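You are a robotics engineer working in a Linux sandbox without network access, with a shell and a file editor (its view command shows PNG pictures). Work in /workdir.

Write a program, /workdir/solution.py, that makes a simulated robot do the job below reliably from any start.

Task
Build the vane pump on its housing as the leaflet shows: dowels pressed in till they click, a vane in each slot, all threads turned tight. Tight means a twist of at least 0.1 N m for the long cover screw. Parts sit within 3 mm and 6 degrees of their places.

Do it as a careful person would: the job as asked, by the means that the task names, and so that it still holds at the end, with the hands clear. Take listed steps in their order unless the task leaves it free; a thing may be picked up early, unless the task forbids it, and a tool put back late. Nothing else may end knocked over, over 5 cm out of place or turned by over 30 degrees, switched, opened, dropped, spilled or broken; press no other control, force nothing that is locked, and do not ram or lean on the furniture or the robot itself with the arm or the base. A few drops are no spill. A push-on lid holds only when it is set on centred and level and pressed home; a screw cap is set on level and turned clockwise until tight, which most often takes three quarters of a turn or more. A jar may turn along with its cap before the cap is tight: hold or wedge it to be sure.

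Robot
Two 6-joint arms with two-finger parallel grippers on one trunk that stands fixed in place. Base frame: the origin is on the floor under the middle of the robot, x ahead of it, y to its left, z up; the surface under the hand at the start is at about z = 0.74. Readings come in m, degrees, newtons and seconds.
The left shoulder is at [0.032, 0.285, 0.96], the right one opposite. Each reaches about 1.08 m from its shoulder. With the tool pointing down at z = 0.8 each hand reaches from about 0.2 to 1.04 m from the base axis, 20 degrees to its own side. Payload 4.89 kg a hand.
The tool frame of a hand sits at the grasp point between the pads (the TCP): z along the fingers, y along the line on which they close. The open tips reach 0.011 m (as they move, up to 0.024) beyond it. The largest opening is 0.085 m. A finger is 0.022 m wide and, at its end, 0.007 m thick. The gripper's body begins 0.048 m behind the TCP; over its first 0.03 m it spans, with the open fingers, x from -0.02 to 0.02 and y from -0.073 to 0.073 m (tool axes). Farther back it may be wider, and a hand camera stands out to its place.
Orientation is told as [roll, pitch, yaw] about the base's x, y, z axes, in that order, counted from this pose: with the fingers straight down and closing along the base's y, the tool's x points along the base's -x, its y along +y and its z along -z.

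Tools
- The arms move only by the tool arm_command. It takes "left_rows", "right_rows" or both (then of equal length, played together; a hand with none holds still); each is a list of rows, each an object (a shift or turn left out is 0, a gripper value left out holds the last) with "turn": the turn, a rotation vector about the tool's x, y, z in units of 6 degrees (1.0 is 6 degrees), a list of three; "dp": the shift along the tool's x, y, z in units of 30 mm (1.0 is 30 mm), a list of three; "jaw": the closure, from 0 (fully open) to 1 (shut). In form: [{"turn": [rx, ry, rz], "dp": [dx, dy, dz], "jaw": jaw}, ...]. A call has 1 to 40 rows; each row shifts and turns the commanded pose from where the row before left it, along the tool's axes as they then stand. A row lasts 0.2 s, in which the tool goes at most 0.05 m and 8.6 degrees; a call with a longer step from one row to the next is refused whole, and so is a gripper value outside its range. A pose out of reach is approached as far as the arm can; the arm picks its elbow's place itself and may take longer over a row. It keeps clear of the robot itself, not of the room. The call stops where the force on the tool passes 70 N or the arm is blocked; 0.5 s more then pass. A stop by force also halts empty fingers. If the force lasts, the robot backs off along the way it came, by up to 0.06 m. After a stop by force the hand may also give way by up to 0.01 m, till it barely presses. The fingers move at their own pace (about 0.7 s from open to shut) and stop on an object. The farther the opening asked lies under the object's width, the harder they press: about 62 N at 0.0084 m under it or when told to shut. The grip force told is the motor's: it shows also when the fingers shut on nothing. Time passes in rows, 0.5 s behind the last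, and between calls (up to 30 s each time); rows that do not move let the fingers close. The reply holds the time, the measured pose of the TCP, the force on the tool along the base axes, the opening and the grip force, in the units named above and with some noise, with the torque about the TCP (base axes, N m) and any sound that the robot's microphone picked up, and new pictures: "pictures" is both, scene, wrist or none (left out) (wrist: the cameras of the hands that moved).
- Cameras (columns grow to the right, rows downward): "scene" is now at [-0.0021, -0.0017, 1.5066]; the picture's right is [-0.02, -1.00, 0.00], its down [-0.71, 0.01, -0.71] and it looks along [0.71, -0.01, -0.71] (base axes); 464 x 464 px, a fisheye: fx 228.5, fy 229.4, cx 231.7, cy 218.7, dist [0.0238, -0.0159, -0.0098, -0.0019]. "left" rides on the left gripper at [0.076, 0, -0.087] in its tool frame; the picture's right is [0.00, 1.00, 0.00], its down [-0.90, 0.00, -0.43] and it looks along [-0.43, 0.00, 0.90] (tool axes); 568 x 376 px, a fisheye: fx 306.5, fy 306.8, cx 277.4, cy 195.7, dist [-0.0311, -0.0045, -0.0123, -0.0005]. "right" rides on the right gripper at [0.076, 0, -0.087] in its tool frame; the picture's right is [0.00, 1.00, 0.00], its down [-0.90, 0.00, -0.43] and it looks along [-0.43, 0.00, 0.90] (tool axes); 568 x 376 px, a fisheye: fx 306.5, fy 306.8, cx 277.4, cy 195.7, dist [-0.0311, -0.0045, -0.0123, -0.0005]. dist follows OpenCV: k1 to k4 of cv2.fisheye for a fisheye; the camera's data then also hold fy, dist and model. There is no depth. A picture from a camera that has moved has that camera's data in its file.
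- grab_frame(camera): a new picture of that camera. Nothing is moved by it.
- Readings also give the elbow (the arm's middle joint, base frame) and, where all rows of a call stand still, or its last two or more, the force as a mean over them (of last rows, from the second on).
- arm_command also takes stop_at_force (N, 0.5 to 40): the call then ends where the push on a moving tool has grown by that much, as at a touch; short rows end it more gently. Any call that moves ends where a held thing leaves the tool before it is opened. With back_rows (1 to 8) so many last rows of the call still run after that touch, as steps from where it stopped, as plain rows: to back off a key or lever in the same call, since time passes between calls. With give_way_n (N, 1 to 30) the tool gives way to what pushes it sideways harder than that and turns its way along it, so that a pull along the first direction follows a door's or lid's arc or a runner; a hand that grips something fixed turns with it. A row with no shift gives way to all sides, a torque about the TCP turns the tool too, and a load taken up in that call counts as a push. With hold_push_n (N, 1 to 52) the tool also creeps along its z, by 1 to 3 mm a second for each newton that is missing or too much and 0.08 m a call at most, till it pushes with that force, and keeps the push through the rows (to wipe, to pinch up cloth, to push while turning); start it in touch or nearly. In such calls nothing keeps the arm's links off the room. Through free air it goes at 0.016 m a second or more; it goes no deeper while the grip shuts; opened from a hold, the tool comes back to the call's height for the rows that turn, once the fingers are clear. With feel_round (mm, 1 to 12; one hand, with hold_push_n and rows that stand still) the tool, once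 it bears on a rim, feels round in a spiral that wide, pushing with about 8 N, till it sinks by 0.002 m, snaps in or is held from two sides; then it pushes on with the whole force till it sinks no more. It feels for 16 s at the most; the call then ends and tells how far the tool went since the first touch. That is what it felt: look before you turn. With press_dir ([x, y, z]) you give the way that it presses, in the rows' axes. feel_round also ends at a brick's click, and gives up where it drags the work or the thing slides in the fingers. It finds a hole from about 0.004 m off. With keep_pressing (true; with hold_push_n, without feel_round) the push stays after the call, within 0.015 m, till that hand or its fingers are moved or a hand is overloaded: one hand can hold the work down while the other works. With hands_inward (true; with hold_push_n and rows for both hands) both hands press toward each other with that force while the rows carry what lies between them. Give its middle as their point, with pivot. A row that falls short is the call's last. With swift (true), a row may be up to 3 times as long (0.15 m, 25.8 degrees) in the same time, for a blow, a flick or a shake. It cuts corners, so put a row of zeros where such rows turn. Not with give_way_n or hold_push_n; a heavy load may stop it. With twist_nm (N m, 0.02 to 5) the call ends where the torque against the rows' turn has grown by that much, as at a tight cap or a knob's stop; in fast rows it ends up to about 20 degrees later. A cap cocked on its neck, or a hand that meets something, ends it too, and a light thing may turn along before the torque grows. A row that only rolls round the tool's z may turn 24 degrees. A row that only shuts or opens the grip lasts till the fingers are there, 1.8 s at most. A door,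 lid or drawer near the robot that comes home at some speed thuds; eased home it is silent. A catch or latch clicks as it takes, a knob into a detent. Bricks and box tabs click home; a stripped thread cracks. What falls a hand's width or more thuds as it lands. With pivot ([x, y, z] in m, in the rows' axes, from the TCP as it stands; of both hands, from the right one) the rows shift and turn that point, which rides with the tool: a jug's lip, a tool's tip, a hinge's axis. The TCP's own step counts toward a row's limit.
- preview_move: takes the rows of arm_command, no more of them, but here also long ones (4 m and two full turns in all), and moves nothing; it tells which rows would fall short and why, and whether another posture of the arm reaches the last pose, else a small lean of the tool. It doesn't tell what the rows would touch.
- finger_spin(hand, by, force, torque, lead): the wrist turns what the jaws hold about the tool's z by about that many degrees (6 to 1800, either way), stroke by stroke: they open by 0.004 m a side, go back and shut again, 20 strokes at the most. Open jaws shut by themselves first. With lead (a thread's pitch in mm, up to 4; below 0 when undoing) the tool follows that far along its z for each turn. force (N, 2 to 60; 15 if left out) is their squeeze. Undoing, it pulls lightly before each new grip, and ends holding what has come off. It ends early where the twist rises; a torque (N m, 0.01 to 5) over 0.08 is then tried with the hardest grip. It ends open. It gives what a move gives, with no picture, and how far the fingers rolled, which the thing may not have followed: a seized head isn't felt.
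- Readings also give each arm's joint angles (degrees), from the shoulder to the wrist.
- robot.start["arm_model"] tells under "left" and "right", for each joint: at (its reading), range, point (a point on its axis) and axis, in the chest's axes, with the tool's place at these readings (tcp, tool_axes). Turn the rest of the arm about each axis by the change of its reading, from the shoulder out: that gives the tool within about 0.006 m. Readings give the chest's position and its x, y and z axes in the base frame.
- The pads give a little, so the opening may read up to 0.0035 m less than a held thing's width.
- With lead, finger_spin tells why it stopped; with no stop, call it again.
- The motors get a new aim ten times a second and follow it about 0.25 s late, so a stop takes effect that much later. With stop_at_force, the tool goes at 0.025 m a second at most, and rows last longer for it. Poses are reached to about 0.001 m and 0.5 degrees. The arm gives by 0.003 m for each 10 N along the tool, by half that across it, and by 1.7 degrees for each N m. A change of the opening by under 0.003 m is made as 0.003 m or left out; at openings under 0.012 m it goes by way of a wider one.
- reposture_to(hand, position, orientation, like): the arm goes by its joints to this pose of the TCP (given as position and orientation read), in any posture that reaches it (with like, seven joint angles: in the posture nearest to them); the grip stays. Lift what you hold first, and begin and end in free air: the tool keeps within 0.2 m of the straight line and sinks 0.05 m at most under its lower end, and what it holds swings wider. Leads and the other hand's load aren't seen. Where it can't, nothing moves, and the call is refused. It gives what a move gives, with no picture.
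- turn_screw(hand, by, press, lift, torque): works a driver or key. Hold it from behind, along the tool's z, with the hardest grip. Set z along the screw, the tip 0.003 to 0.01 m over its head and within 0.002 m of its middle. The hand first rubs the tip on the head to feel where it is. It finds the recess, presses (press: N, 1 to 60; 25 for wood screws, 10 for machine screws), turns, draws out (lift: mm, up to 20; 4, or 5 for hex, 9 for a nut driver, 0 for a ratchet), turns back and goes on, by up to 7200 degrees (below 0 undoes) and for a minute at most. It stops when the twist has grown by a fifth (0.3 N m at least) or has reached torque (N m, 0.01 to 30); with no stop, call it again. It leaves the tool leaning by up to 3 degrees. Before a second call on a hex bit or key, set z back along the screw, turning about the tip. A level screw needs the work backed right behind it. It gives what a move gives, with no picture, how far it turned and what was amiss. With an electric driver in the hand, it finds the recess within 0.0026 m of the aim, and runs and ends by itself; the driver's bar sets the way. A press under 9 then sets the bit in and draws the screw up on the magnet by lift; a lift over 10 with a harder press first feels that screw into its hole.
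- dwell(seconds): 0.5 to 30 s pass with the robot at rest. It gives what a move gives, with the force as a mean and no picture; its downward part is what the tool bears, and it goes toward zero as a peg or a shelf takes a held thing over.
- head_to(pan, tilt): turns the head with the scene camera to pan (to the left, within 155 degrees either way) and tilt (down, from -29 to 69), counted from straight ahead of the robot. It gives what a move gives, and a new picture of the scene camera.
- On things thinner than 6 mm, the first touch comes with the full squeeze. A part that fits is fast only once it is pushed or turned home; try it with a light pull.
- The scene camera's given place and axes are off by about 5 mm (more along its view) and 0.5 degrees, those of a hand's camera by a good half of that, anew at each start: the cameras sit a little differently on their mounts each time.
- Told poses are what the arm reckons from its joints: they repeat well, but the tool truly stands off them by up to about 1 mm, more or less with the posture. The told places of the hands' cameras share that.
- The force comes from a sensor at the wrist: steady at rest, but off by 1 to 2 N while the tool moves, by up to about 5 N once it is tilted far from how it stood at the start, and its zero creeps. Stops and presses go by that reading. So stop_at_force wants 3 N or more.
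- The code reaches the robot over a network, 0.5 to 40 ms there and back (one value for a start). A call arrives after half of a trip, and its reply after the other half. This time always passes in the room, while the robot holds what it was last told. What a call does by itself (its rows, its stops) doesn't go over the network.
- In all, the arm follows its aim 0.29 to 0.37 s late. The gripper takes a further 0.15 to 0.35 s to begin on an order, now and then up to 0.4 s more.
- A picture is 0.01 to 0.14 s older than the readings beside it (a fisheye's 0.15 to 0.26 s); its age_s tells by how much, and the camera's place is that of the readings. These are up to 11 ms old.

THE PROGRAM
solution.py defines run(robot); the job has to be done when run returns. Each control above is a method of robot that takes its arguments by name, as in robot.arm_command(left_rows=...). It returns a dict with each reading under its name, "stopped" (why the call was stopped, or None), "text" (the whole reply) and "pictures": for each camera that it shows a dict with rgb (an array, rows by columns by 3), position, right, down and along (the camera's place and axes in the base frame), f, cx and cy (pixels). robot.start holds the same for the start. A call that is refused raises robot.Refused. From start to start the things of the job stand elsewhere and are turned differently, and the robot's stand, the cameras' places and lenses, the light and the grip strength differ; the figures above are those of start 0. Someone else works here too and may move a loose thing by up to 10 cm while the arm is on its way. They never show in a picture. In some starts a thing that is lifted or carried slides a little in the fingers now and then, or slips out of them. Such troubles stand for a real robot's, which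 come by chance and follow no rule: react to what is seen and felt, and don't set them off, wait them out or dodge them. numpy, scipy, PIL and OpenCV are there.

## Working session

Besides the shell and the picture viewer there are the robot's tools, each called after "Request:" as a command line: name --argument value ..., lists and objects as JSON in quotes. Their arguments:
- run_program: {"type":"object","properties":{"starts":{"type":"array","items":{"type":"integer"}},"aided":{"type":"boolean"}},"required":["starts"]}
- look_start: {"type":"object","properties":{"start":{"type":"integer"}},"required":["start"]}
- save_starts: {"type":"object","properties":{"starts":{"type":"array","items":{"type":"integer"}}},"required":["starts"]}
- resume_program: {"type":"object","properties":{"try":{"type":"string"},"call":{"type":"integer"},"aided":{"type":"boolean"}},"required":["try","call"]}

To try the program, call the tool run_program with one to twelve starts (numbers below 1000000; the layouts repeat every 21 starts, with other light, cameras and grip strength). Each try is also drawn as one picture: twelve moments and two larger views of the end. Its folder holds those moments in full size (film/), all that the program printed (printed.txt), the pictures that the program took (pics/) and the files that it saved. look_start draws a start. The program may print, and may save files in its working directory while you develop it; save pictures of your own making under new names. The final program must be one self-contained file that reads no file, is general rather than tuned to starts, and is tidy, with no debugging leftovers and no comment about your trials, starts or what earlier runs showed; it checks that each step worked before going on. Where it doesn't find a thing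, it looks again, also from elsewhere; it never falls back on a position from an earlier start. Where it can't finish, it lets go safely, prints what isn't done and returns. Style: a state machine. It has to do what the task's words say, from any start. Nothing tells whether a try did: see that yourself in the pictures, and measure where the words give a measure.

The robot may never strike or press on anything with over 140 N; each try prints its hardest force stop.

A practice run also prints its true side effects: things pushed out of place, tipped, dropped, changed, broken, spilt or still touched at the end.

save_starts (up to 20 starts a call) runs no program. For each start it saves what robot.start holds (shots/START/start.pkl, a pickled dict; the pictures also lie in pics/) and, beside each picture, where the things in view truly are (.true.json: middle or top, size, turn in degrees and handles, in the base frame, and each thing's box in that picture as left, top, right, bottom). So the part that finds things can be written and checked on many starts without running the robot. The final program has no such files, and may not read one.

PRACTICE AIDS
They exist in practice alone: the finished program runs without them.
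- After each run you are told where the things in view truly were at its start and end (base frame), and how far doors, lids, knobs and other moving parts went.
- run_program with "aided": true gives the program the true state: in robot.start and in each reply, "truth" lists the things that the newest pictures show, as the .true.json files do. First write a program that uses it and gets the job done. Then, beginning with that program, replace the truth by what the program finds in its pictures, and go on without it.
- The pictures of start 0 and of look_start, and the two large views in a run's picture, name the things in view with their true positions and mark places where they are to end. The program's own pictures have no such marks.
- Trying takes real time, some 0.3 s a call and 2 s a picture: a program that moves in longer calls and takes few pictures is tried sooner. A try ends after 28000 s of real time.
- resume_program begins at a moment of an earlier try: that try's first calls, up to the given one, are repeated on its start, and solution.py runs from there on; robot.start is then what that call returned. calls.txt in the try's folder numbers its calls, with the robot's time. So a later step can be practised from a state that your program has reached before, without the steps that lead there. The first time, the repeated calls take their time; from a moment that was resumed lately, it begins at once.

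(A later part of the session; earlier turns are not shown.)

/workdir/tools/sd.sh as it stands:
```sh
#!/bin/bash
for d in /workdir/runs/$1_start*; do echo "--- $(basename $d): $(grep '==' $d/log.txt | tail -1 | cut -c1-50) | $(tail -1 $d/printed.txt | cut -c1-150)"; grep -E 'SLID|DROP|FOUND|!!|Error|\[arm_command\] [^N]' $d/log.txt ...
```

Request:
run_program --starts '[0,5,13,16,18,19]' --aided true

```text
start 0: the program ran to its end; ended at 1568 s after 817 calls; force stops 0; side effects: vp vane on the floor; picture: runs/041_start0/film.png
truly, at the start (base frame, m): vane pump housing middle [0.76, -0.256, 0.757], turned -158.0 degrees; lip seal middle [0.979, 0.449, 0.744], turned 163.0 degrees; bronze port plate middle [0.737, 0.361, 0.744], turned -107.0 degrees; cam ring middle [0.747, -0.01, 0.75], turned -33.0 degrees; slotted rotor middle [0.715, 0.138, 0.765], turned 98.0 degrees; carbon vane middle [0.84, -0.08, 0.754], turned 0.0 degrees; carbon vane middle [0.84, -0.12, 0.754], turned 0.0 degrees; carbon vane middle [0.84, -0.16, 0.754], turned 0.0 degrees; carbon vane middle [0.88, -0.08, 0.754], turned 0.0 degrees; carbon vane middle [0.88, -0.12, 0.754], turned 0.0 degrees; carbon vane middle [0.88, -0.16, 0.754], turned 0.0 degrees; vane pump cover middle [0.838, 0.147, 0.752], turned -127.0 degrees; stepped dowel middle [0.87, 0.358, 0.776], turned -90.0 degrees; stepped dowel middle [0.87, 0.324, 0.776], turned -90.0 degrees; long cover screw middle [0.87, -0.23, 0.768], turned -90.0 degrees; long cover screw middle [0.87, -0.27, 0.768], turned -90.0 degrees
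truly, at the end (base frame, m): vane pump housing middle [0.684, -0.128, 0.757], turned -90.0 degrees; bronze port plate middle [0.684, -0.128, 0.778], turned 90.0 degrees; cam ring middle [0.684, -0.128, 0.792], turned -90.0 degrees; slotted rotor middle [0.684, -0.127, 0.788], turned 94.0 degrees; vane pump cover middle [0.838, 0.147, 0.752], turned -127.0 degrees; long cover screw middle [0.87, -0.23, 0.768], turned -90.0 degrees; long cover screw middle [0.87, -0.27, 0.768], turned -90.0 degrees; electric cross screwdriver middle [0.85, -0.371, 0.899], turned 0.0 degrees; way bar (green end pushed in: it drives in; red: o middle [0.85, -0.376, 0.848], slid to 0.005 (shut -0.005, open 0.005)
truly, parts that move: way bar (green end pushed in: it drives in; red: o slides from -5 (shut) to 5 (open) mm: 5 at the start, 5 to 5 on the way, 5 at the end; electric cross screwdriver shaft turns from 0 (shut) to 360 (open) degrees: 0 at the start, 0 to 0 on the way, 0 at the end
move_housing: the housing has left the fingers
set_dowel: the dowel has left the fingers
set_vane: the vane has left the fingers
set_vane: the vane is not between the fingers
set_vane: the vane is not where it was
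stand_up: the toppled vane is not between the fingers
set_vane: the vane has left the fingers
set_vane: the vane has left the fingers
set_vane: the vane is out of reach
set_vane: the vane is out of reach
set_vane: the vane is out of reach
set_vane: the vane is out of reach
set_vane: the vane is out of reach
set_vane: the vane is out of reach
set_vane: the vane is out of reach
Not done: 1 x vane not built in; 1 x cover not built in; 2 x screw not built in

start 5: the program ran to its end; ended at 1275 s after 515 calls; force stops 0; side effects: none; picture: runs/041_start5/film.png
truly, at the start (base frame, m): vane pump housing middle [0.985, 0.011, 0.757], turned -97.0 degrees; lip seal middle [1.085, 0.277, 0.744], turned -157.0 degrees; bronze port plate middle [0.805, 0.267, 0.744], turned -17.0 degrees; cam ring middle [0.852, 0.024, 0.75], turned -77.0 degrees; slotted rotor middle [0.755, 0.006, 0.765], turned 175.0 degrees; carbon vane middle [0.89, -0.18, 0.754], turned 0.0 degrees; carbon vane middle [0.89, -0.22, 0.754], turned 0.0 degrees; carbon vane middle [0.89, -0.26, 0.754], turned 0.0 degrees; carbon vane middle [0.93, -0.18, 0.754], turned 0.0 degrees; carbon vane middle [0.93, -0.22, 0.754], turned 0.0 degrees; carbon vane middle [0.93, -0.26, 0.754], turned 0.0 degrees; vane pump cover middle [0.772, -0.16, 0.752], turned 87.0 degrees; stepped dowel middle [0.92, 0.258, 0.776], turned -90.0 degrees; stepped dowel middle [0.92, 0.224, 0.776], turned -90.0 degrees; long cover screw middle [0.92, -0.33, 0.768], turned -90.0 degrees; long cover screw middle [0.92, -0.37, 0.768], turned -90.0 degrees
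truly, at the end (base frame, m): vane pump housing middle [0.715, 0.019, 0.757], turned -95.0 degrees; lip seal middle [0.715, 0.019, 0.775], turned 168.0 degrees; bronze port plate middle [0.84, 0.182, 0.744], turned -18.0 degrees; cam ring middle [0.852, 0.024, 0.75], turned -77.0 degrees; slotted rotor middle [0.76, -0.3, 0.765], turned 119.0 degrees; carbon vane middle [0.89, -0.18, 0.754], turned 0.0 degrees; carbon vane middle [0.93, -0.18, 0.754], turned 0.0 degrees; carbon vane middle [0.93, -0.22, 0.754], turned 0.0 degrees; carbon vane middle [0.93, -0.26, 0.754], turned 0.0 degrees; vane pump cover middle [0.772, -0.16, 0.752], turned 87.0 degrees; stepped dowel middle [0.92, 0.258, 0.776], turned -90.0 degrees; stepped dowel middle [0.92, 0.224, 0.776], turned -90.0 degrees; long cover screw middle [0.92, -0.33, 0.768], turned -90.0 degrees; long cover screw middle [0.92, -0.37, 0.768], turned -90.0 degrees; electric cross screwdriver middle [0.9, -0.471, 0.899], turned 0.0 degrees; way bar (green end pushed in: it drives in; red: o middle [0.9, -0.476, 0.848], slid to 0.005 (shut -0.005, open 0.005)
truly, parts that move: electric cross screwdriver shaft turns from 0 (shut) to 360 (open) degrees: 0 at the start, 0 to 0 on the way, 0 at the end; way bar (green end pushed in: it drives in; red: o slides from -5 (shut) to 5 (open) mm: 5 at the start, 5 to 5 on the way, 5 at the end
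calibrate: the port plate is not under the fingers
move_housing: the rotor has left the fingers
move_housing: the housing is not where it was
set_seal: the lip seal has left the fingers
press_seal: the lip seal does not go home
press_seal: the lip seal does not go home
press_seal: the lip seal is not between the fingers
press_seal: the lip seal does not go home
press_seal: the lip seal does not go home
press_seal: the lip seal does not go home
Not done: 2 x dowel not built in; 1 x port plate not built in; 1 x cam ring not built in; 1 x rotor not built in; 6 x vane not built in; 1 x cover not built in; 2 x screw not built in; lip seal not fast

start 13: the program ran to its end; ended at 1649 s after 832 calls; force stops 0; side effects: none; picture: runs/041_start13/film.png
truly, at the start (base frame, m): vane pump housing middle [0.867, 0.086, 0.757], turned 19.0 degrees; lip seal middle [0.971, 0.268, 0.744], turned -131.0 degrees; bronze port plate middle [0.77, 0.242, 0.744], turned -76.0 degrees; cam ring middle [0.683, -0.036, 0.75], turned 62.0 degrees; slotted rotor middle [0.787, 0.39, 0.765], turned -170.0 degrees; carbon vane middle [0.84, -0.08, 0.754], turned 0.0 degrees; carbon vane middle [0.84, -0.12, 0.754], turned 0.0 degrees; carbon vane middle [0.84, -0.16, 0.754], turned 0.0 degrees; carbon vane middle [0.88, -0.08, 0.754], turned 0.0 degrees; carbon vane middle [0.88, -0.12, 0.754], turned 0.0 degrees; carbon vane middle [0.88, -0.16, 0.754], turned 0.0 degrees; vane pump cover middle [0.747, -0.206, 0.752], turned 148.0 degrees; stepped dowel middle [0.87, 0.358, 0.776], turned -90.0 degrees; stepped dowel middle [0.87, 0.324, 0.776], turned -90.0 degrees; long cover screw middle [0.87, -0.23, 0.768], turned -90.0 degrees; long cover screw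 middle [0.87, -0.27, 0.768], turned -90.0 degrees
truly, at the end (base frame, m): vane pump housing middle [0.691, -0.05, 0.757], turned -90.0 degrees; bronze port plate middle [0.691, -0.05, 0.778], turned -90.0 degrees; cam ring middle [0.691, -0.05, 0.792], turned 90.0 degrees; slotted rotor middle [0.691, -0.05, 0.788], turned 150.0 degrees; carbon vane middle [0.678, -0.057, 0.792], turned 30.0 degrees; carbon vane middle [0.678, -0.043, 0.792], turned -30.0 degrees; carbon vane middle [0.704, -0.042, 0.792], turned 30.0 degrees; carbon vane middle [0.691, -0.065, 0.792], turned 90.0 degrees; carbon vane middle [0.704, -0.057, 0.792], turned -30.0 degrees; carbon vane middle [0.691, -0.036, 0.792], turned -90.0 degrees; vane pump cover middle [0.691, -0.049, 0.814], turned -90.0 degrees; stepped dowel middle [0.707, -0.016, 0.787], turned -123.0 degrees; stepped dowel middle [0.675, -0.084, 0.787], turned -171.0 degrees; long cover screw middle [0.695, -0.087, 0.792], turned -7.0 degrees; long cover screw middle [0.687, -0.013, 0.792], turned -80.0 degrees; electric cross screwdriver middle [0.851, -0.372, 0.899], turned 0.0 degrees
truly, parts that move: way bar (green end pushed in: it drives in; red: o slides from -5 (shut) to 5 (open) mm: 5 at the start, 5 to 5 on the way, 5 at the end; electric cross screwdriver shaft turns from 0 (shut) to 360 (open) degrees: 0 at the start, 0 to 0 on the way, 0 at the end
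set_dowel: the dowel has left the fingers
set_plate: the port plate is not where it was
set_plate: the port plate has left the fingers
set_vane: the vane has left the fingers
set_vane: the vane is not between the fingers
set_vane: the vane is not between the fingers
set_vane: the vane has left the fingers
set_vane: the vane has left the fingers
set_cover: the cover has left the fingers
set_screw: the screw has left the fingers
The pump is built.

start 16: the program ran to its end; ended at 1726 s after 863 calls; force stops 0; side effects: none; picture: runs/041_start16/film.png
truly, at the start (base frame, m): vane pump housing middle [0.754, 0.236, 0.757], turned -174.0 degrees; lip seal middle [0.855, -0.048, 0.744], turned -122.0 degrees; bronze port plate middle [0.756, -0.101, 0.744], turned -178.0 degrees; cam ring middle [0.903, 0.059, 0.75], turned 90.0 degrees; slotted rotor middle [1.016, 0.205, 0.765], turned -18.0 degrees; carbon vane middle [0.84, -0.18, 0.754], turned 0.0 degrees; carbon vane middle [0.84, -0.22, 0.754], turned 0.0 degrees; carbon vane middle [0.84, -0.26, 0.754], turned 0.0 degrees; carbon vane middle [0.88, -0.18, 0.754], turned 0.0 degrees; carbon vane middle [0.88, -0.22, 0.754], turned 0.0 degrees; carbon vane middle [0.88, -0.26, 0.754], turned 0.0 degrees; vane pump cover middle [0.763, -0.324, 0.752], turned -152.0 degrees; stepped dowel middle [0.87, 0.258, 0.776], turned -90.0 degrees; stepped dowel middle [0.87, 0.224, 0.776], turned -90.0 degrees; long cover screw middle [0.87, -0.33, 0.768], turned -90.0 degrees; long cover screw middle [0.87, -0.37, 0.768], turned -90.0 degrees
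truly, at the end (base frame, m): vane pump housing middle [0.69, 0.041, 0.757], turned 91.0 degrees; bronze port plate middle [0.69, 0.041, 0.778], turned -89.0 degrees; cam ring middle [0.69, 0.041, 0.792], turned 91.0 degrees; slotted rotor middle [0.69, 0.041, 0.788], turned -28.0 degrees; carbon vane middle [0.677, 0.033, 0.792], turned 31.0 degrees; carbon vane middle [0.677, 0.048, 0.792], turned -28.0 degrees; carbon vane middle [0.702, 0.049, 0.792], turned 32.0 degrees; carbon vane middle [0.69, 0.026, 0.792], turned 92.0 degrees; carbon vane middle [0.69, 0.056, 0.792], turned -88.0 degrees; carbon vane middle [0.702, 0.034, 0.792], turned 152.0 degrees; vane pump cover middle [0.69, 0.041, 0.814], turned -89.0 degrees; stepped dowel middle [0.706, 0.075, 0.787], turned -103.0 degrees; stepped dowel middle [0.674, 0.007, 0.787], turned -104.0 degrees; long cover screw middle [0.694, 0.004, 0.792], turned -68.0 degrees; long cover screw middle [0.685, 0.078, 0.792], turned -153.0 degrees; electric cross screwdriver middle [0.852, -0.472, 0.899], turned 0.0 degrees
truly, parts that move: way bar (green end pushed in: it drives in; red: o slides from -5 (shut) to 5 (open) mm: 5 at the start, 5 to 5 on the way, 5 at the end; electric cross screwdriver shaft turns from 0 (shut) to 360 (open) degrees: 0 at the start, 0 to 0 on the way, 0 at the end
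set_seal: the lip seal has left the fingers
set_seal: the lip seal is not where it was
set_seal: the lip seal is not where it was
set_seal: the lip seal is not where it was
set_ring: the cam ring is not where it was
set_vane: the vane has left the fingers
set_vane: the vane has left the fingers
find_stray: the vane is not found
set_screw: the screw has left the fingers
The pump is built.

start 18: the program ran to its end; ended at 501 s after 235 calls; force stops 0; side effects: none; picture: runs/041_start18/film.png
truly, at the start (base frame, m): vane pump housing middle [0.862, 0.065, 0.757], turned 42.0 degrees; lip seal middle [0.694, -0.126, 0.744], turned -16.0 degrees; bronze port plate middle [0.756, 0.305, 0.744], turned 132.0 degrees; cam ring middle [0.95, 0.273, 0.75], turned -78.0 degrees; slotted rotor middle [1.042, 0.445, 0.765], turned 53.0 degrees; carbon vane middle [0.84, -0.08, 0.754], turned 0.0 degrees; carbon vane middle [0.84, -0.12, 0.754], turned 0.0 degrees; carbon vane middle [0.84, -0.16, 0.754], turned 0.0 degrees; carbon vane middle [0.88, -0.08, 0.754], turned 0.0 degrees; carbon vane middle [0.88, -0.12, 0.754], turned 0.0 degrees; carbon vane middle [0.88, -0.16, 0.754], turned 0.0 degrees; vane pump cover middle [0.694, 0.121, 0.752], turned -106.0 degrees; stepped dowel middle [0.87, 0.358, 0.776], turned -90.0 degrees; stepped dowel middle [0.87, 0.324, 0.776], turned -90.0 degrees; long cover screw middle [0.87, -0.23, 0.768], turned -90.0 degrees; long cover screw middle [0.87, -0.27, 0.768], turned -90.0 degrees
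truly, at the end (base frame, m): vane pump housing middle [0.721, -0.03, 0.757], turned 0.0 degrees; lip seal middle [0.72, -0.03, 0.77], turned -16.0 degrees; bronze port plate middle [0.756, 0.305, 0.744], turned 132.0 degrees; cam ring middle [0.95, 0.273, 0.75], turned -78.0 degrees; slotted rotor middle [1.042, 0.445, 0.765], turned 53.0 degrees; carbon vane middle [0.84, -0.08, 0.754], turned 0.0 degrees; carbon vane middle [0.84, -0.12, 0.754], turned 0.0 degrees; carbon vane middle [0.84, -0.16, 0.754], turned 0.0 degrees; carbon vane middle [0.88, -0.08, 0.754], turned 0.0 degrees; carbon vane middle [0.88, -0.12, 0.754], turned 0.0 degrees; carbon vane middle [0.88, -0.16, 0.754], turned 0.0 degrees; vane pump cover middle [0.694, 0.121, 0.752], turned -106.0 degrees; stepped dowel middle [0.87, 0.358, 0.776], turned -90.0 degrees; stepped dowel middle [0.87, 0.324, 0.776], turned -90.0 degrees; long cover screw middle [0.87, -0.23, 0.768], turned -90.0 degrees; long cover screw middle [0.87, -0.27, 0.768], turned -90.0 degrees
truly, parts that move: electric cross screwdriver shaft turns from 0 (shut) to 360 (open) degrees: 0 at the start, 0 to 0 on the way, 0 at the end; way bar (green end pushed in: it drives in; red: o slides from -5 (shut) to 5 (open) mm: 5 at the start, 5 to 5 on the way, 5 at the end
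set_dowel: the dowel has left the fingers
find_stray: the left arm was stopped: stopped in row 4 (left hand): the held thing left the tool; the commanded pose is now the measured one
stand_up: the dowel has left the fingers
stand_up: the dowel rack is not where it was
recover: the dowel rack is not where it was
recover: the dowel rack is not where it was
recover: the dowel rack is not where it was
Not done: 2 x dowel not built in; 1 x port plate not built in; 1 x cam ring not built in; 1 x rotor not built in; 6 x vane not built in; 1 x cover not built in; 2 x screw not built in

start 19: the program ran to its end; ended at 1520 s after 777 calls; force stops 1, the hardest at 70 N; side effects: none; picture: runs/041_start19/film.png
truly, at the start (base frame, m): vane pump housing middle [0.72, -0.4, 0.757], turned 32.0 degrees; lip seal middle [0.873, 0.021, 0.744], turned 100.0 degrees; bronze port plate middle [0.733, 0.085, 0.744], turned 9.0 degrees; cam ring middle [0.925, -0.091, 0.75], turned -162.0 degrees; slotted rotor middle [0.721, 0.27, 0.765], turned 4.0 degrees; carbon vane middle [0.84, -0.23, 0.754], turned 0.0 degrees; carbon vane middle [0.84, -0.27, 0.754], turned 0.0 degrees; carbon vane middle [0.84, -0.31, 0.754], turned 0.0 degrees; carbon vane middle [0.88, -0.23, 0.754], turned 0.0 degrees; carbon vane middle [0.88, -0.27, 0.754], turned 0.0 degrees; carbon vane middle [0.88, -0.31, 0.754], turned 0.0 degrees; vane pump cover middle [0.752, -0.045, 0.752], turned -18.0 degrees; stepped dowel middle [0.87, 0.208, 0.776], turned -90.0 degrees; stepped dowel middle [0.87, 0.174, 0.776], turned -90.0 degrees; long cover screw middle [0.87, -0.38, 0.768], turned -90.0 degrees; long cover screw middle [0.87, -0.42, 0.768], turned -90.0 degrees
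truly, at the end (base frame, m): vane pump housing middle [0.67, -0.14, 0.757], turned 90.0 degrees; bronze port plate middle [0.671, -0.14, 0.778], turned 90.0 degrees; cam ring middle [0.671, -0.14, 0.792], turned -90.0 degrees; slotted rotor middle [0.671, -0.14, 0.788], turned -32.0 degrees; carbon vane middle [0.685, -0.132, 0.792], turned -151.0 degrees; carbon vane middle [0.855, -0.288, 0.753], turned 99.0 degrees; carbon vane middle [0.658, -0.132, 0.792], turned -31.0 degrees; carbon vane middle [0.671, -0.125, 0.792], turned -91.0 degrees; vane pump cover middle [0.84, 0.04, 0.752], turned -30.0 degrees; stepped dowel middle [0.687, -0.106, 0.787], turned -104.0 degrees; long cover screw middle [0.87, -0.38, 0.768], turned -90.0 degrees; long cover screw middle [0.87, -0.42, 0.768], turned -90.0 degrees; electric cross screwdriver middle [0.85, -0.521, 0.899], turned 0.0 degrees; way bar (green end pushed in: it drives in; red: o middle [0.85, -0.525, 0.848], slid to 0.005 (shut -0.005, open 0.005)
truly, parts that move: way bar (green end pushed in: it drives in; red: o slides from -5 (shut) to 5 (open) mm: 5 at the start, 5 to 5 on the way, 5 at the end; electric cross screwdriver shaft turns from 0 (shut) to 360 (open) degrees: 0 at the start, 0 to 0 on the way, 0 at the end
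set_seal: the lip seal has left the fingers
set_plate: the port plate has left the fingers
set_ring: the cam ring has left the fingers
set_vane: the vane has left the fingers
set_vane: the vane is not between the fingers
set_vane: the vane is not where it was
set_vane: the vane has left the fingers
set_vane: the vane is not between the fingers
set_vane: the vane is not between the fingers
stand_up: no grip gets at the toppled vane
stand_up: no grip gets at the toppled vane
stand_up: no grip gets at the toppled vane
stand_up: no grip gets at the toppled vane
stand_up: no grip gets at the toppled vane
stand_up: no grip gets at the toppled vane
stand_up: no grip gets at the toppled vane
Not done: 1 x vane not built in; 1 x cover not built in; 2 x screw not built in
```

```bash
cd /workdir; N=18 W=110 tools/sd.sh 041
```

```text
--- 041_start0:  817 #469 == done  t=1568 cpu=324 | Not done: 1 x vane not built in; 1 x cover not built in; 2 x screw not built in
  78 -- DROP housing row 5 of 18
 201 -- DROP dowel row 0 of 17
 214 FOUND dowel 90.0 [856.2 260.9 744. ] yaw -84 truth [([857, 261, 744], -176.0, 90)]
 288 -- SLIDE cam ring 6.0
 294 ?? SLID
 334 -- DROP vane row 4 of 8
 365 FOUND vane 0.0 [ 683.3 -142.5  811.7] yaw 91 truth [([840, -160, 754], 0.0, 0)]
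 375 !! set_vane: the vane is not between the fingers
 426 !! set_vane: the vane is not where it was
 477 FOUND vane 90.0 [ 716.7 -141.   749.5] yaw 89 truth [([671, -136, 792], 31.0, 0)]
 483 !! stand_up: the vane is not between the fingers
 507 FOUND vane 0.0 [ 678.7 -178.4  783. ] yaw 1 truth [([671, -136, 792], 31.0, 0)]
 532 -- DROP vane row 5 of 17
 545 FOUND vane 90.0 [841.  -23.9 742.5] yaw 43 truth [([842, -24, 742], -46.0, 90)]
 590 -- DROP vane row 3 of 17
 603 FOUND vane 90.0 [763.8 -32.5 742.4] yaw 145 truth [([764, -33, 742], -124.0, 90)]
 660 !! set_vane: the vane is out of reach
 687 !! set_vane: the vane is out of reach
--- 041_start13:  832 #665 == done  t=1649 cpu=256 | The pump is built.
 129 [arm_command] stopped in row 8 (left hand): it sank and bears again, or is held from two sides; the comma
 137 -- SLIDE dowel 6.0
 140 -- DROP dowel row 5 of 7
 153 FOUND dowel 0.0 [869.3 323.6 776.1] yaw 90 host dowel rack truth [([869, 324, 776], -127.0, 0)]
 157 -- SLIDE dowel 6.0
 165 ?? SLID
 219 !! set_plate: the port plate is not where it was
 253 [arm_command] stopped in row 6 (left hand): the held thing left the tool; the commanded pose is now the m
 265 FOUND port plate 0.0 [805.6 174.3 743.5] yaw 103 truth [([806, 174, 744], -77.0, 0)]
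 343 [arm_command] stopped in row 5 (right hand): the held thing left the tool; the commanded pose is now the 
 373 FOUND vane 0.0 [839.5 -80.5 761. ] yaw 1 truth [([840, -80, 754], 1.0, 0)]
 384 !! set_vane: the vane is not between the fingers
 421 !! set_vane: the vane is not between the fingers
 454 FOUND vane 0.0 [839.9 -79.9 753.9] yaw -179 host vane rack truth [([840, -80, 754], 1.0, 0)]
 512 -- DROP vane row 3 of 16
 525 FOUND vane 0.0 [ 799.7 -118.9  750.1] yaw 23 truth [([799, -118, 750], 24.0, 0)]
 567 -- DROP vane row 0 of 16
 580 FOUND vane 90.0 [917.3 -88.6 742.2] yaw 152 truth [([917, -88, 742], 61.0, 90)]
--- 041_start16:  863 #616 == done  t=1726 cpu=246 | The pump is built.
  96 -- DROP lip seal row 6 of 8
 110 FOUND lip seal 90.0 [735.   78.1 752. ] yaw -176 truth [([735, 78, 752], 93.0, 90)]
 132 FOUND lip seal 90.0 [760.2 173.7 751.9] yaw 179 truth [([760, 173, 752], -91.0, 90)]
 163 -- SLIDE lip seal 3.0
 174 !! set_seal: the lip seal is not where it was
 203 !! set_seal: the lip seal is not where it was
 215 FOUND lip seal 180.0 [719.9 200.5 744. ] yaw 0 truth [([720, 200, 744], 138.0, 180)]
 237 FOUND lip seal 90.0 [720.2 200.1 752.1] yaw 91 truth [([720, 200, 752], 1.0, 90)]
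 249 !! set_seal: the lip seal is not where it was
 408 !! set_ring: the cam ring is not where it was
 498 -- DROP vane row 5 of 7
 511 FOUND vane 0.0 [ 839.7 -181.1  754. ] yaw -179 host vane rack truth [([840, -180, 754], 0.0, 0)]
 561 -- DROP vane row 0 of 17
 592 !! find_stray: the vane is not found
 625 FOUND vane 0.0 [ 832.3 -241.2  761. ] yaw 6 truth [([832, -240, 761], 7.0, 0)]
 753 -- DROP screw row 3 of 15
 784 FOUND screw 86.8 [ 813.5 -212.4  744.2] yaw 110 truth [([813, -211, 744], 7.0, 86)]
 826 -- SLIDE driver 6.0
--- 041_start18:  228 #175 == done  t=488 cpu=116 | Not done: 2 x dowel not built in; 1 x port plate not built in; 1 x cam ring not built in; 1 x rotor not built in; 6 x vane not built in; 1 x cover not
 115 [arm_command] stopped in row 8 (right hand): it sank and bears again, or is held from two sides; the comm
 132 [arm_command] stopped in row 4 (left hand): the held thing left the tool; the commanded pose is now the m
 132 !! find_stray: the left arm was stopped: stopped in row 4 (left hand): the held thing left the tool; the 
 172 FOUND dowel 90.0 [747.8 -20.9 778.1] yaw 108 truth [([748, -21, 778], -162.0, 90)]
 197 FOUND dowel 90.0 [809.2  99.4 744. ] yaw 91 truth [([808, 100, 744], 0.0, 90)]
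 203 [arm_command] stopped in row 14 (left hand): the held thing left the tool; the commanded pose is now the 
 215 FOUND dowel 90.0 [813.1 160.  744.1] yaw 134 truth [([814, 160, 744], -137.0, 90)]
 222 !! stand_up: the dowel rack is not where it was
 224 !! recover: the dowel rack is not where it was
 226 !! recover: the dowel rack is not where it was
 228 !! recover: the dowel rack is not where it was
--- 041_start19:  776 #581 == done  t=1514 cpu=328 | Not done: 1 x vane not built in; 1 x cover not built in; 2 x screw not built in
  94 -- DROP lip seal row 5 of 7
 107 FOUND lip seal 0.0 [873.4  22.  744.1] yaw 0 truth [([873, 22, 744], 101.0, 0)]
 143 -- SLIDE dowel 6.0
 149 ?? SLID
 163 -- SLIDE dowel 6.0
 170 ?? SLID
 225 -- SLIDE port plate 3.7
 230 -- DROP port plate row 6 of 15
 243 FOUND port plate 0.0 [685.6  -7.3 744.3] yaw 55 truth [([685, -8, 749], 55.0, 10)]
 248 -- SLIDE cover 5.699999999999999
 291 -- DROP cam ring row 2 of 14
 304 FOUND cam ring 0.0 [846.5 -75.4 750.5] yaw 45 truth [([846, -75, 750], -136.0, 0)]
 308 -- SLIDE cam ring 6.0
 314 ?? SLID
 328 -- SLIDE rotor 6.0
 334 ?? SLID
 354 -- SLIDE vane 4.5
 358 -- DROP vane row 0 of 8
--- 041_start5:  514 #189 == done  t=1271 cpu=236 | Not done: 2 x dowel not built in; 1 x port plate not built in; 1 x cam ring not built in; 1 x rotor not built in; 6 x vane not built in; 1 x cover not
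  51 !! calibrate: the port plate is not under the fingers
 131 -- DROP rotor row 0 of 15
 144 FOUND rotor 0.0 [755.3   6.8 765.8] yaw 45 truth [([755, 6, 765], 165.0, 0)]
 168 !! move_housing: the housing is not where it was
 225 -- DROP lip seal row 4 of 16
 238 FOUND lip seal 0.0 [1038.3  331.1  744.3] yaw -0 truth [([1038, 331, 744], -153.0, 0)]
 292 !! press_seal: the lip seal does not go home
 338 !! press_seal: the lip seal does not go home
 368 -- SLIDE lip seal 3.0
 373 !! press_seal: the lip seal is not between the fingers
 418 !! press_seal: the lip seal does not go home
 469 !! press_seal: the lip seal does not go home
 514 !! press_seal: the lip seal does not go home
```

```bash
cd /workdir; awk '$1>=334 && $1<=510' runs/041_start0/log.txt | grep -E 'lies|FOUND|!!|gripped' | cut -c1-170 | head -24; echo; awk '$1>=343 && $1<=454' runs/041_start13/log.txt | grep -E 'lies|FOUND|!!' | cut -c1-170 | head -14
```

```text
 335 #179 !! set_vane: the vane has left the fingers
 341 #194       lies 3: 0 (672 -121 802 y150) 0.65; 0 (672 -121 802 y150) 0.65; 90 (686 -75 773 y89) 0.56 truth [([214, -301, 6], 125.0, 90)]
 347 #198       lies 4: 90 (673 -114 802 y64) 0.30; 90 (673 -114 802 y63) 0.27; 90 (667 -127 802 y61) 0.25 truth [([214, -301, 6], 125.0, 90)]
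 353 #202       lies 5: 0 (674 -72 773 y82) 0.28; 90 (681 -74 773 y87) 0.28; 90 (684 -73 773 y89) 0.26 truth [([214, -301, 6], 125.0, 90)]
 359 #205       lies 6: 0 (839 -80 751 y2) 0.34; 90 (839 -73 751 y91) 0.28; 0 (839 -80 744 y-180) 0.27 truth [([214, -301, 6], 125.0, 90)]
 365 #209       lies 7: 0 (683 -142 802 y91) 0.49; 0 (683 -142 802 y91) 0.48; 90 (673 -134 802 y30) 0.47 truth [([214, -301, 6], 125.0, 90)]
 365 #209    FOUND vane 0.0 [ 683.3 -142.5  811.7] yaw 91 host None truth [([840, -160, 754], 0.0, 0)]
 373 #211    gripped vane opening 0.0 49.1 N off [-0.46  0.    0.29 -0.    0.1  -0.  ] F [ 0.  -0.1  0.5]
 375 #211 !! set_vane: the vane is not between the fingers
 409 #218    gripped vane opening 4.8 58.9 N off [-0.61  0.    0.41  0.    0.3  -0.  ] F [-0.3  0.8  0.4]
 426 #236 !! set_vane: the vane is not where it was
 453 #274       lies 8: 0 (719 -145 747 y89) 0.58; 0 (683 -115 802 y87) 0.58; 0 (719 -153 747 y88) 0.57 truth []
 459 #280       lies 9: 90 (717 -141 747 y89) 0.46; 90 (717 -156 747 y90) 0.45; 0 (710 -137 802 y88) 0.13 truth []
 465 #284       lies 10: 0 (683 -115 802 y92) 0.37; 90 (690 -114 802 y2) 0.32; 90 (672 -114 802 y62) 0.30 truth []
 471 #288       lies 11: 0 (671 -136 802 y29) 0.44; 0 (671 -136 802 y29) 0.42; 90 (683 -144 802 y90) 0.34 truth []
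 477 #290       lies 12: 90 (866 -280 772 y-1) 0.34; 0 (858 -276 772 y90) 0.31; 90 (858 -275 772 y90) 0.30 truth []
 477 #290    FOUND toppled vane 90.0 [ 716.7 -141.   749.5] yaw 89 host None truth [([671, -136, 792], 31.0, 0)]
 481 #290    gripped toppled vane opening 10.0 0.1 N off [ 0.2   0.   -0.06  0.    0.2   0.  ] F [-0.3  0.5  0.4]
 483 #290 !! stand_up: the toppled vane is not between the fingers
 489 #306       lies 13: 90 (684 -178 773 y-0) 0.52; 90 (869 -219 772 y0) 0.47; 0 (671 -136 802 y35) 0.41 truth []
 495 #310       lies 14: 0 (679 -178 773 y1) 0.48; 90 (682 -184 773 y7) 0.23; 90 (681 -187 773 y1) 0.22 truth []
 501 #312       lies 15: 90 (865 -220 772 y0) 0.36; 90 (858 -227 772 y90) 0.35; 0 (858 -229 772 y90) 0.34 truth []
 507 #316       lies 16: 0 (670 -136 802 y25) 0.38; 0 (670 -136 802 y25) 0.37; 90 (673 -143 802 y120) 0.31 truth []
 507 #316    FOUND vane 0.0 [ 678.7 -178.4  783. ] yaw 1 host None truth [([671, -136, 792], 31.0, 0)]

 343 #191 !! set_vane: the vane has left the fingers
 349 #210       lies 5: 0 (840 -81 744 y180) 0.69; 0 (707 -58 802 y153) 0.63; 0 (707 -58 802 y154) 0.63 truth []
 355 #213       lies 6: 0 (840 -80 751 y1) 0.51; 0 (840 -79 744 y180) 0.45; 90 (844 -80 751 y2) 0.42 truth []
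 361 #217       lies 7: 0 (703 -44 802 y34) 0.49; 0 (703 -44 802 y35) 0.46; 90 (703 -63 802 y13) 0.32 truth []
 367 #223       lies 8: 90 (691 -101 773 y1) 0.34; 90 (709 -107 747 y8) 0.32; 0 (688 -106 773 y2) 0.29 truth []
 373 #227       lies 9: 0 (691 -37 802 y92) 0.28; 90 (703 -38 802 y167) 0.21; 90 (714 -46 802 y91) 0.21 truth []
 373 #227    FOUND vane 0.0 [839.5 -80.5 761. ] yaw 1 host None truth [([840, -80, 754], 1.0, 0)]
 384 #229 !! set_vane: the vane is not between the fingers
 421 #236 !! set_vane: the vane is not between the fingers
 448 #280       lies 10: 0 (839 -80 744 y180) 0.69; 90 (691 -65 802 y95) 0.60; 90 (691 -65 802 y95) 0.60 truth []
 454 #283       lies 11: 0 (840 -80 744 y-179) 0.67; 0 (840 -80 751 y1) 0.48; 90 (844 -80 751 y1) 0.39 truth []
 454 #283    FOUND vane 0.0 [839.9 -79.9 753.9] yaw -179 host vane rack truth [([840, -80, 754], 1.0, 0)]
```

```bash
cd /workdir; wc -l src/*.py; cat build.py | head -60; cat dev/p.py; cat dev/x9.py
```

```text
   131 src/a_geometry.py
   193 src/b_shapes.py
   230 src/c_vision.py
   223 src/d_hand.py
   167 src/e_bench.py
   163 src/f_finding.py
   437 src/g_handling.py
   493 src/h_job.py
  2037 total
#!/usr/bin/env python
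"""build.py final | dev [snapshot.pkl [state]] [+extra.py]"""
import sys,glob,re,base64,zlib,os
src=''.join(open(f).read() for f in sorted(glob.glob('/workdir/src/[a-y]_*.py')))
args=[a for a in sys.argv[1:] if a[0] not in '+-']
if args[0]=='final':
    src=''.join(l for l in src.splitlines(True) if not l.rstrip().endswith('# dev'))
else:
    src+=open('/workdir/dev/hooks.py').read()
    src+='VERBOSE=%r\n'%('-q' not in sys.argv)
    if len(args)>1:
        m=re.search(r'snap_(\d+)_(\w+)\.pkl',args[1])
        src+='RESUME=(%d,%r,%r)\n'%(int(m[1]),args[2] if len(args)>2 else m[2],base64.b64encode(zlib.compress(open(args[1],'rb').read())).decode())
        print('resume: try',os.path.basename(os.path.dirname(args[1])),'call',int(m[1]))
    else: src+='RESUME=None\n'
    for a in sys.argv[1:]:
        if a[0]=='+': src+=open(a[1:]).read()
compile(src,'solution.py','exec')
open('/workdir/solution.py','w').write(src)
MOST_DROPS=5; CHANCE={HOUSING:.2,SEAL:.2,DOWEL:.25,PLATE:.25,RING:.25,ROTOR:.3,VANE:.22,COVER:.3,SCREW:.6}
SLIDES={HOUSING:.2,SEAL:.2,DOWEL:.2,PLATE:.3,RING:.3,ROTOR:.3,VANE:.12,COVER:.3,SCREW:.25,DRIVER:.4}
# drop practice in whole runs: CHANCE = {kind: probability per lift}
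import random as _random
_rng = _random.Random()
_seen = []
_alook = Arm.look
def _al(self):
    v = _alook(self); _seen[:] = (_S["truth"] or []) + _seen[:60]; return v
Arm.look = _al
def _truths(kind, pool=None):
    return [(np.round(1000 * np.array(t["centre"])).astype(int).tolist(), t["yaw"], t["tilt"]) for t in (pool or _S["truth"] or []) if t["name"] == _NAMES[kind.name]]
_found = Job.found
def _fd(self, thing, shape, m):
    r = _found(self, thing, shape, m)
    c = carry(m @ thing.shape.lie, (0, 0, thing.shape.upright.height / 2))
    ts = sorted(_truths(thing.shape.upright), key=lambda t: size(np.array(t[0]) - c))
    trace(f"   FOUND {thing.shape.name} {thing.shape.tilt} {np.round(c, 1)} yaw {yaw_of(m):.0f} host {thing.host and thing.host.shape.name} truth {ts[:1]}")
    return r
Job.found = _fd
_likely = likely_lies
def likely_lies(views, kind, xs, ys, bench):
    r = _likely(views, kind, xs, ys, bench); boxes = bench.boxes()
    _S["n"] = _S.get("n", 0) + 1
    d = dict(kind=kind.name, xs=xs, ys=ys, boxes=[(b.frame, b.half) for b in boxes], truth=_truths(kind),
             views=[dict(told=v.told, mount=v.mount, screens=[(b.frame, b.half) for b in v.screens]) for v in views])
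    _pickle.dump(d, open("lies_%02d.pkl" % _S["n"], "wb"))
    trace(f"      lies {_S['n']}: " + "; ".join(f"{s.tilt:.0f} ({m.pose[0,3]:.0f} {m.pose[1,3]:.0f} {m.pose[2,3]:.0f} y{yaw_of(m.pose):.0f}) {m.support:.2f}" for m, s in r[:3])
          + f" truth {[t for t in d['truth'] if t[2] > 3 or kind not in (VANE, DOWEL, SCREW)]}")
    return r
_grasp = Workplace.grasp
def _gr(self, thing, plan):
    _S["fuse"] = None
    if not thing.shape.tilt and not getattr(thing, "was_dropped", 0) and _S.get("drops", 0) < MOST_DROPS and _rng.random() < CHANCE.get(thing.shape, 0):
        _S["fuse"] = _rng.randint(3, 15)
    return _grasp(self, thing, plan)
Workplace.grasp = _gr
_play = Arm.play
def _pl(self, way, opening=None, **options):
    if self.held and _S.get("fuse") is not None:
        k = _S["fuse"]
        if k >= len(way): _S["fuse"] = max(k - len(way) - 2, 0)
        else:
            _S["fuse"] = None; _S["drops"] = _S.get("drops", 0) + 1; self.held.was_dropped = 1; rows = []
            for m in (way + way[-1:] * 4)[:k + 3]:
                step = step_between(self.aim, m); rows.append({"dp": (step[:3] / 30).tolist(), "turn": (step[3:] / 6).tolist()}); self.aim = m
            rows[k]["jaw"] = float(1 - (self.held.hold.width + 6) / FULL_OPENING)
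            trace(f"-- DROP {self.held.shape.name} row {k} of {len(way)}")
            r = self.robot.arm_command(**{f"{self.hand}_rows": rows}); r[f"{self.hand}_gripper_force"] = 0.0; r["stopped"] = "dropped"
            return self.take_note(r)
    return _play(self, way, opening, **options)
Arm.play = _pl
_S["most"] = 1500
_grasp2 = Workplace.grasp
def _gr2(self, thing, plan):
    s = min(6.0, plan.hold.ceiling - plan.hold.floor - 2.5) if not thing.shape.tilt and _rng.random() < SLIDES.get(thing.shape, 0) else 0
    if s: trace(f"-- SLIDE {thing.shape.name} {s}"); plan = replace(plan, grip=raised(plan.grip, s))
    _grasp2(self, thing, plan)
    if s: thing.grip = raised(thing.grip, -s)
Workplace.grasp = _gr2
```

```bash
cd /workdir; cat src/f_finding.py
```

```text
# ------------------------------------------------------------------------------------------------ finding things

def hues(colours):
    """The shares of red and of blue, counted from grey."""
    return colours[..., ::2] / (colours.sum(-1, keepdims=True) + 1) - 1 / 3


def top_colour(views):
    """The colour of the bench top, which fills most of the middle of the work area."""
    grid = plan_grid((680.0, 1000.0), (-400.0, 400.0), TABLE, 5.0)
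    shown = np.vstack([image[seen] for image, seen in (view.plan(grid) for view in views)])
    return np.median(shown if len(shown) > 500 else views[0].rgb.reshape(-1, 3), 0)


def is_top(colours, top, tolerance=0.7):
    alike = np.linalg.norm(hues(colours) - hues(top), axis=-1) < tolerance * size(hues(top)) + 0.01
    return alike & (colours.sum(-1) > 0.5 * top.sum())


def stands_alone(views, shape, m, top):
    """Near 1 if the bench top shows all round the shape's footprint and nowhere under it."""
    foot = shape.solids[0]
    (a, b), turns = foot.half[:2], np.linspace(0, 2 * np.pi, 40, endpoint=False)
    rim = np.stack([np.cos(turns), np.sin(turns)], 1)
    rim /= ((rim ** 6).sum(1) ** (1 / 6))[:, None]
    shares = []
    for half, z in (((0.75 * a, 0.75 * b), foot.frame[2, 3] + foot.half[2]), ((a + 16, b + 16), 0.0)):
        points = carry(m, np.c_[rim * half, np.full(len(rim), z)])
        seen = np.array([view.sees(points, [box.at(m) for box in shape.solids] if z == 0 else ()) for view in views])
        bare = np.array([is_top(view.colours(view.pixels(points)), top) for view in views]) & seen
        shares.append((bare.any(0) if z == 0 else bare.sum(0) > seen.sum(0) / 2).sum() / max(seen.any(0).sum(), 1))
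    return (1 - 0.5 * shares[0]) * shares[1]


def find_stand(views):
    """The stand is found by the driver in it, the one thing over the bench that is far bluer than the top."""
    blue = max(2 * hues(top_colour(views))[1], 0.11)
    votes = 0.0
    for height in (160, 185, 210):
        grid = plan_grid(BENCH_X, BENCH_Y, TABLE + height, 4.0)
        for image, seen in (view.plan(grid) for view in views):
            votes = votes + seen * np.where((hues(image)[..., 1] > blue) & (image.mean(-1) > 45), 1.0, -1.0)
    votes = cv2.blur(votes, (11, 11))
    x, y, _ = grid[np.unravel_index(votes.argmax(), votes.shape)]
    stands = search(views, STAND, (x - 15, x + 15), (y - 15, y + 15), count=1) if votes.max() > 1.2 else []
    trace(f"   driver votes {votes.max():.1f} at {x:.0f} {y:.0f} {[round(s[0], 2) for s in stands]}")  # dev
    return {STAND: pose(*m[:3, 3], wrapped(yaw_of(m), 180)) for _, m in stands}


def recognise(groups, shapes, xs=BENCH_X, ys=BENCH_Y):
    """Gives each shape the likeliest place, no two the same. `groups` holds the views, a list for each camera."""
    sites, best = [], {}
    for views in groups:
        top = top_colour(views)
        eyes = [view.frame[1, 3] for view in views]
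        near = max(ys[0], min(eyes) - 200), min(ys[1], max(eyes) + 200)
        for row, shape in enumerate(shapes):
            for score, guess in search(views, shape, xs, near, count=5):
                score *= 0.3 + 0.7 * stands_alone(views, shape, guess, top)
                site = next((i for i, other in enumerate(sites) if apart(other, guess) < 30), len(sites))
                if site == len(sites):
                    sites.append(guess)
                if score > best.get((row, site), (0.0,))[0]:
                    best[row, site] = score, guess, views
    scores = np.zeros((len(shapes), len(sites) + len(shapes)))
    for at, (score, _, _) in best.items():
        scores[at] = score
    found = {}
    for at in zip(*linear_sum_assignment(scores, maximize=True)):
        trace(f"   {shapes[at[0]].name}: {scores[at]:.2f} of {np.round(np.sort(scores[at[0]])[::-1][:3], 2)}")  # dev
        if scores[at] > 0.25:
            shape, (_, guess, views) = shapes[at[0]], best[at]
            m = fit(views, shape, guess, play=(5, 5, 3, 0.05, 0.05, 5), reaches=(2, 1.5)).pose
            found[shape] = pose(*m[:2, 3], TABLE, yaw_of(m))
    return found


def with_socket_ahead(views, rack):
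    """The dowel rack's pose, turned so that its wide, dark socket lies on the +x side."""
    def brightness(m):
        point = carry(m, [(32, 0, 23)])
        return np.mean([view.colours(view.pixels(point)) for view in views if view.sees(point)[0]] or [0])

    return min(turned_alike(DOWEL_RACK, rack), key=brightness)


DOUBT = 0.15  # taken off the support of a thing on another, whose edges may pass for its own


def patches(views, xs, ys, bench):
    """Flat boxes round the places in that area where the views do not show the bare top, the largest first."""
    cell = 1.5
    grid = plan_grid(xs, ys, TABLE + 3, cell)
    votes = np.zeros(grid.shape[:2])
    for view in views:
        image, seen = view.plan(grid)
        votes += seen * np.where(is_top(image, top_colour([view]), 0.35), -1.0, 1.0)
    covered = ((votes > 0) & (bench.top[bench.cells(grid)] > 20)).astype(np.uint8)
    covered = cv2.morphologyEx(cv2.morphologyEx(covered, cv2.MORPH_OPEN, np.ones((2, 2))), cv2.MORPH_CLOSE, np.ones((5, 5)))
    stats = cv2.connectedComponentsWithStats(covered)[2][1:]
    return [Box.spanning(xs[0] + cell * np.array([i, i + rows]), ys[0] + cell * np.array([j, j + columns]), (0.0, TABLE))
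            for j, i, columns, rows, area in sorted(stats, key=lambda entry: -entry[4])[:20] if area > 10]


def lies_free(views, shape, m):
    """The share of the ground just round the shape that shows the bare top."""
    boxes, reach = [box.at(m) for box in shape.solids], (-shape.radius - 15, shape.radius + 15)
    points = carry(m, plan_grid(reach, reach, 0.0, 3.0)).reshape(-1, 3)
    points = points[np.abs(np.min([box.distance(points) for box in boxes], 0) - 9) < 4]
    seen = np.array([view.sees(points, boxes) for view in views])
    bare = np.array([is_top(view.colours(view.pixels(points)), top_colour([view])) for view in views]) & seen
    return (bare.any(0).sum() + 1) / (seen.any(0).sum() + 1)


def shoulder_step(views, m):
    """How clearly a dowel that lies so gets thinner where its stub should begin."""
    sides = [carry(m, plan_grid(xs, (-4.5, 4.6), 4.5, 0.5)) for xs in ((-17.0, -14.4), (-11.5, -8.9))]
    steps = [np.abs(np.subtract(*(view.colours(view.pixels(side)).mean(0) for side in sides))).mean()
             for view in views if view.sees(np.vstack(sides)).all()]
    return np.mean(steps or [5.2])


def likely_lies(views, kind, xs, ys, bench):
    """How a stray thing may rest in that area, on the bench, on another thing or back in its rack: (match, shape),
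    the best first."""
    boxes = bench.boxes()
    views = [view.screened([box.grown(np.array([2.0, 2.0, -0.5])) for box in boxes]) for view in views]
    unshaded = [view.unshaded() for view in views]
    grounds = [patch.grown(np.array([8.0, 8.0, 0.0])) for patch in patches(views, xs, ys, bench)]
    grounds += [box for box in boxes if box.half[:2].min() > 12]
    found, middle = [], pose(np.mean(xs), np.mean(ys))
    rack, seats = bench.vacancies(kind)
    for seat in seats:
        if apart(rack.pose @ seat, middle) < np.ptp(ys) / 2:
            found.append((fit(views, kind, rack.pose @ seat, (1, 1, 0.3, 0.05, 0.05, 2), (3, 2, 1.5)), kind))
            found[-1][0].support -= DOUBT
            found[-1][0].score = 0  # dev
    for ground, shape in itertools.product(grounds, lies_of(kind)):
        corners = ground.lattice(1e4)
        low, high = np.maximum(corners.min(0)[:2], (xs[0], ys[0])), np.minimum(corners.max(0)[:2], (xs[1], ys[1]))
        if (high - low).min() < 3:
            continue

        def possible(points):
            return np.all([box.distance(points + (0, 0, 1.5)) > 1 for box in boxes], 0) & (ground.distance(points) < 1)

        height = corners[:, 2].max()
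        on_thing = height > TABLE + 1
        shown = views if on_thing else {DOWEL_LYING: unshaded, SCREW_LYING: views + unshaded}.get(shape, views)
        for score, guess in search(shown, shape, *zip(low, high), height, np.clip(shape.radius / 18, 0.7, 1.5), 2, possible):
            for turn in (0, 180) if shape.period == 360 else (0,):
                match = fit(shown, shape, guess @ pose(yaw=turn), (3, 3, 0.3, 0.05, 0.05, 6), (4, 3, 2, 1.5))
                if shape is DOWEL_LYING:
                    match.pose = max(match.pose, match.pose @ pose(yaw=180), key=lambda m: shoulder_step(unshaded, m))
                if on_thing:
                    match.support -= DOUBT
                elif match.support > 0.3:
                    match.support *= min(lies_free(views, shape, match.pose) / 0.85, 1.0)
                match.score = score  # dev
                found.append((match, shape))
    return sorted((entry for entry in found if entry[0].seen > 0.3), key=lambda entry: -entry[0].support)
```

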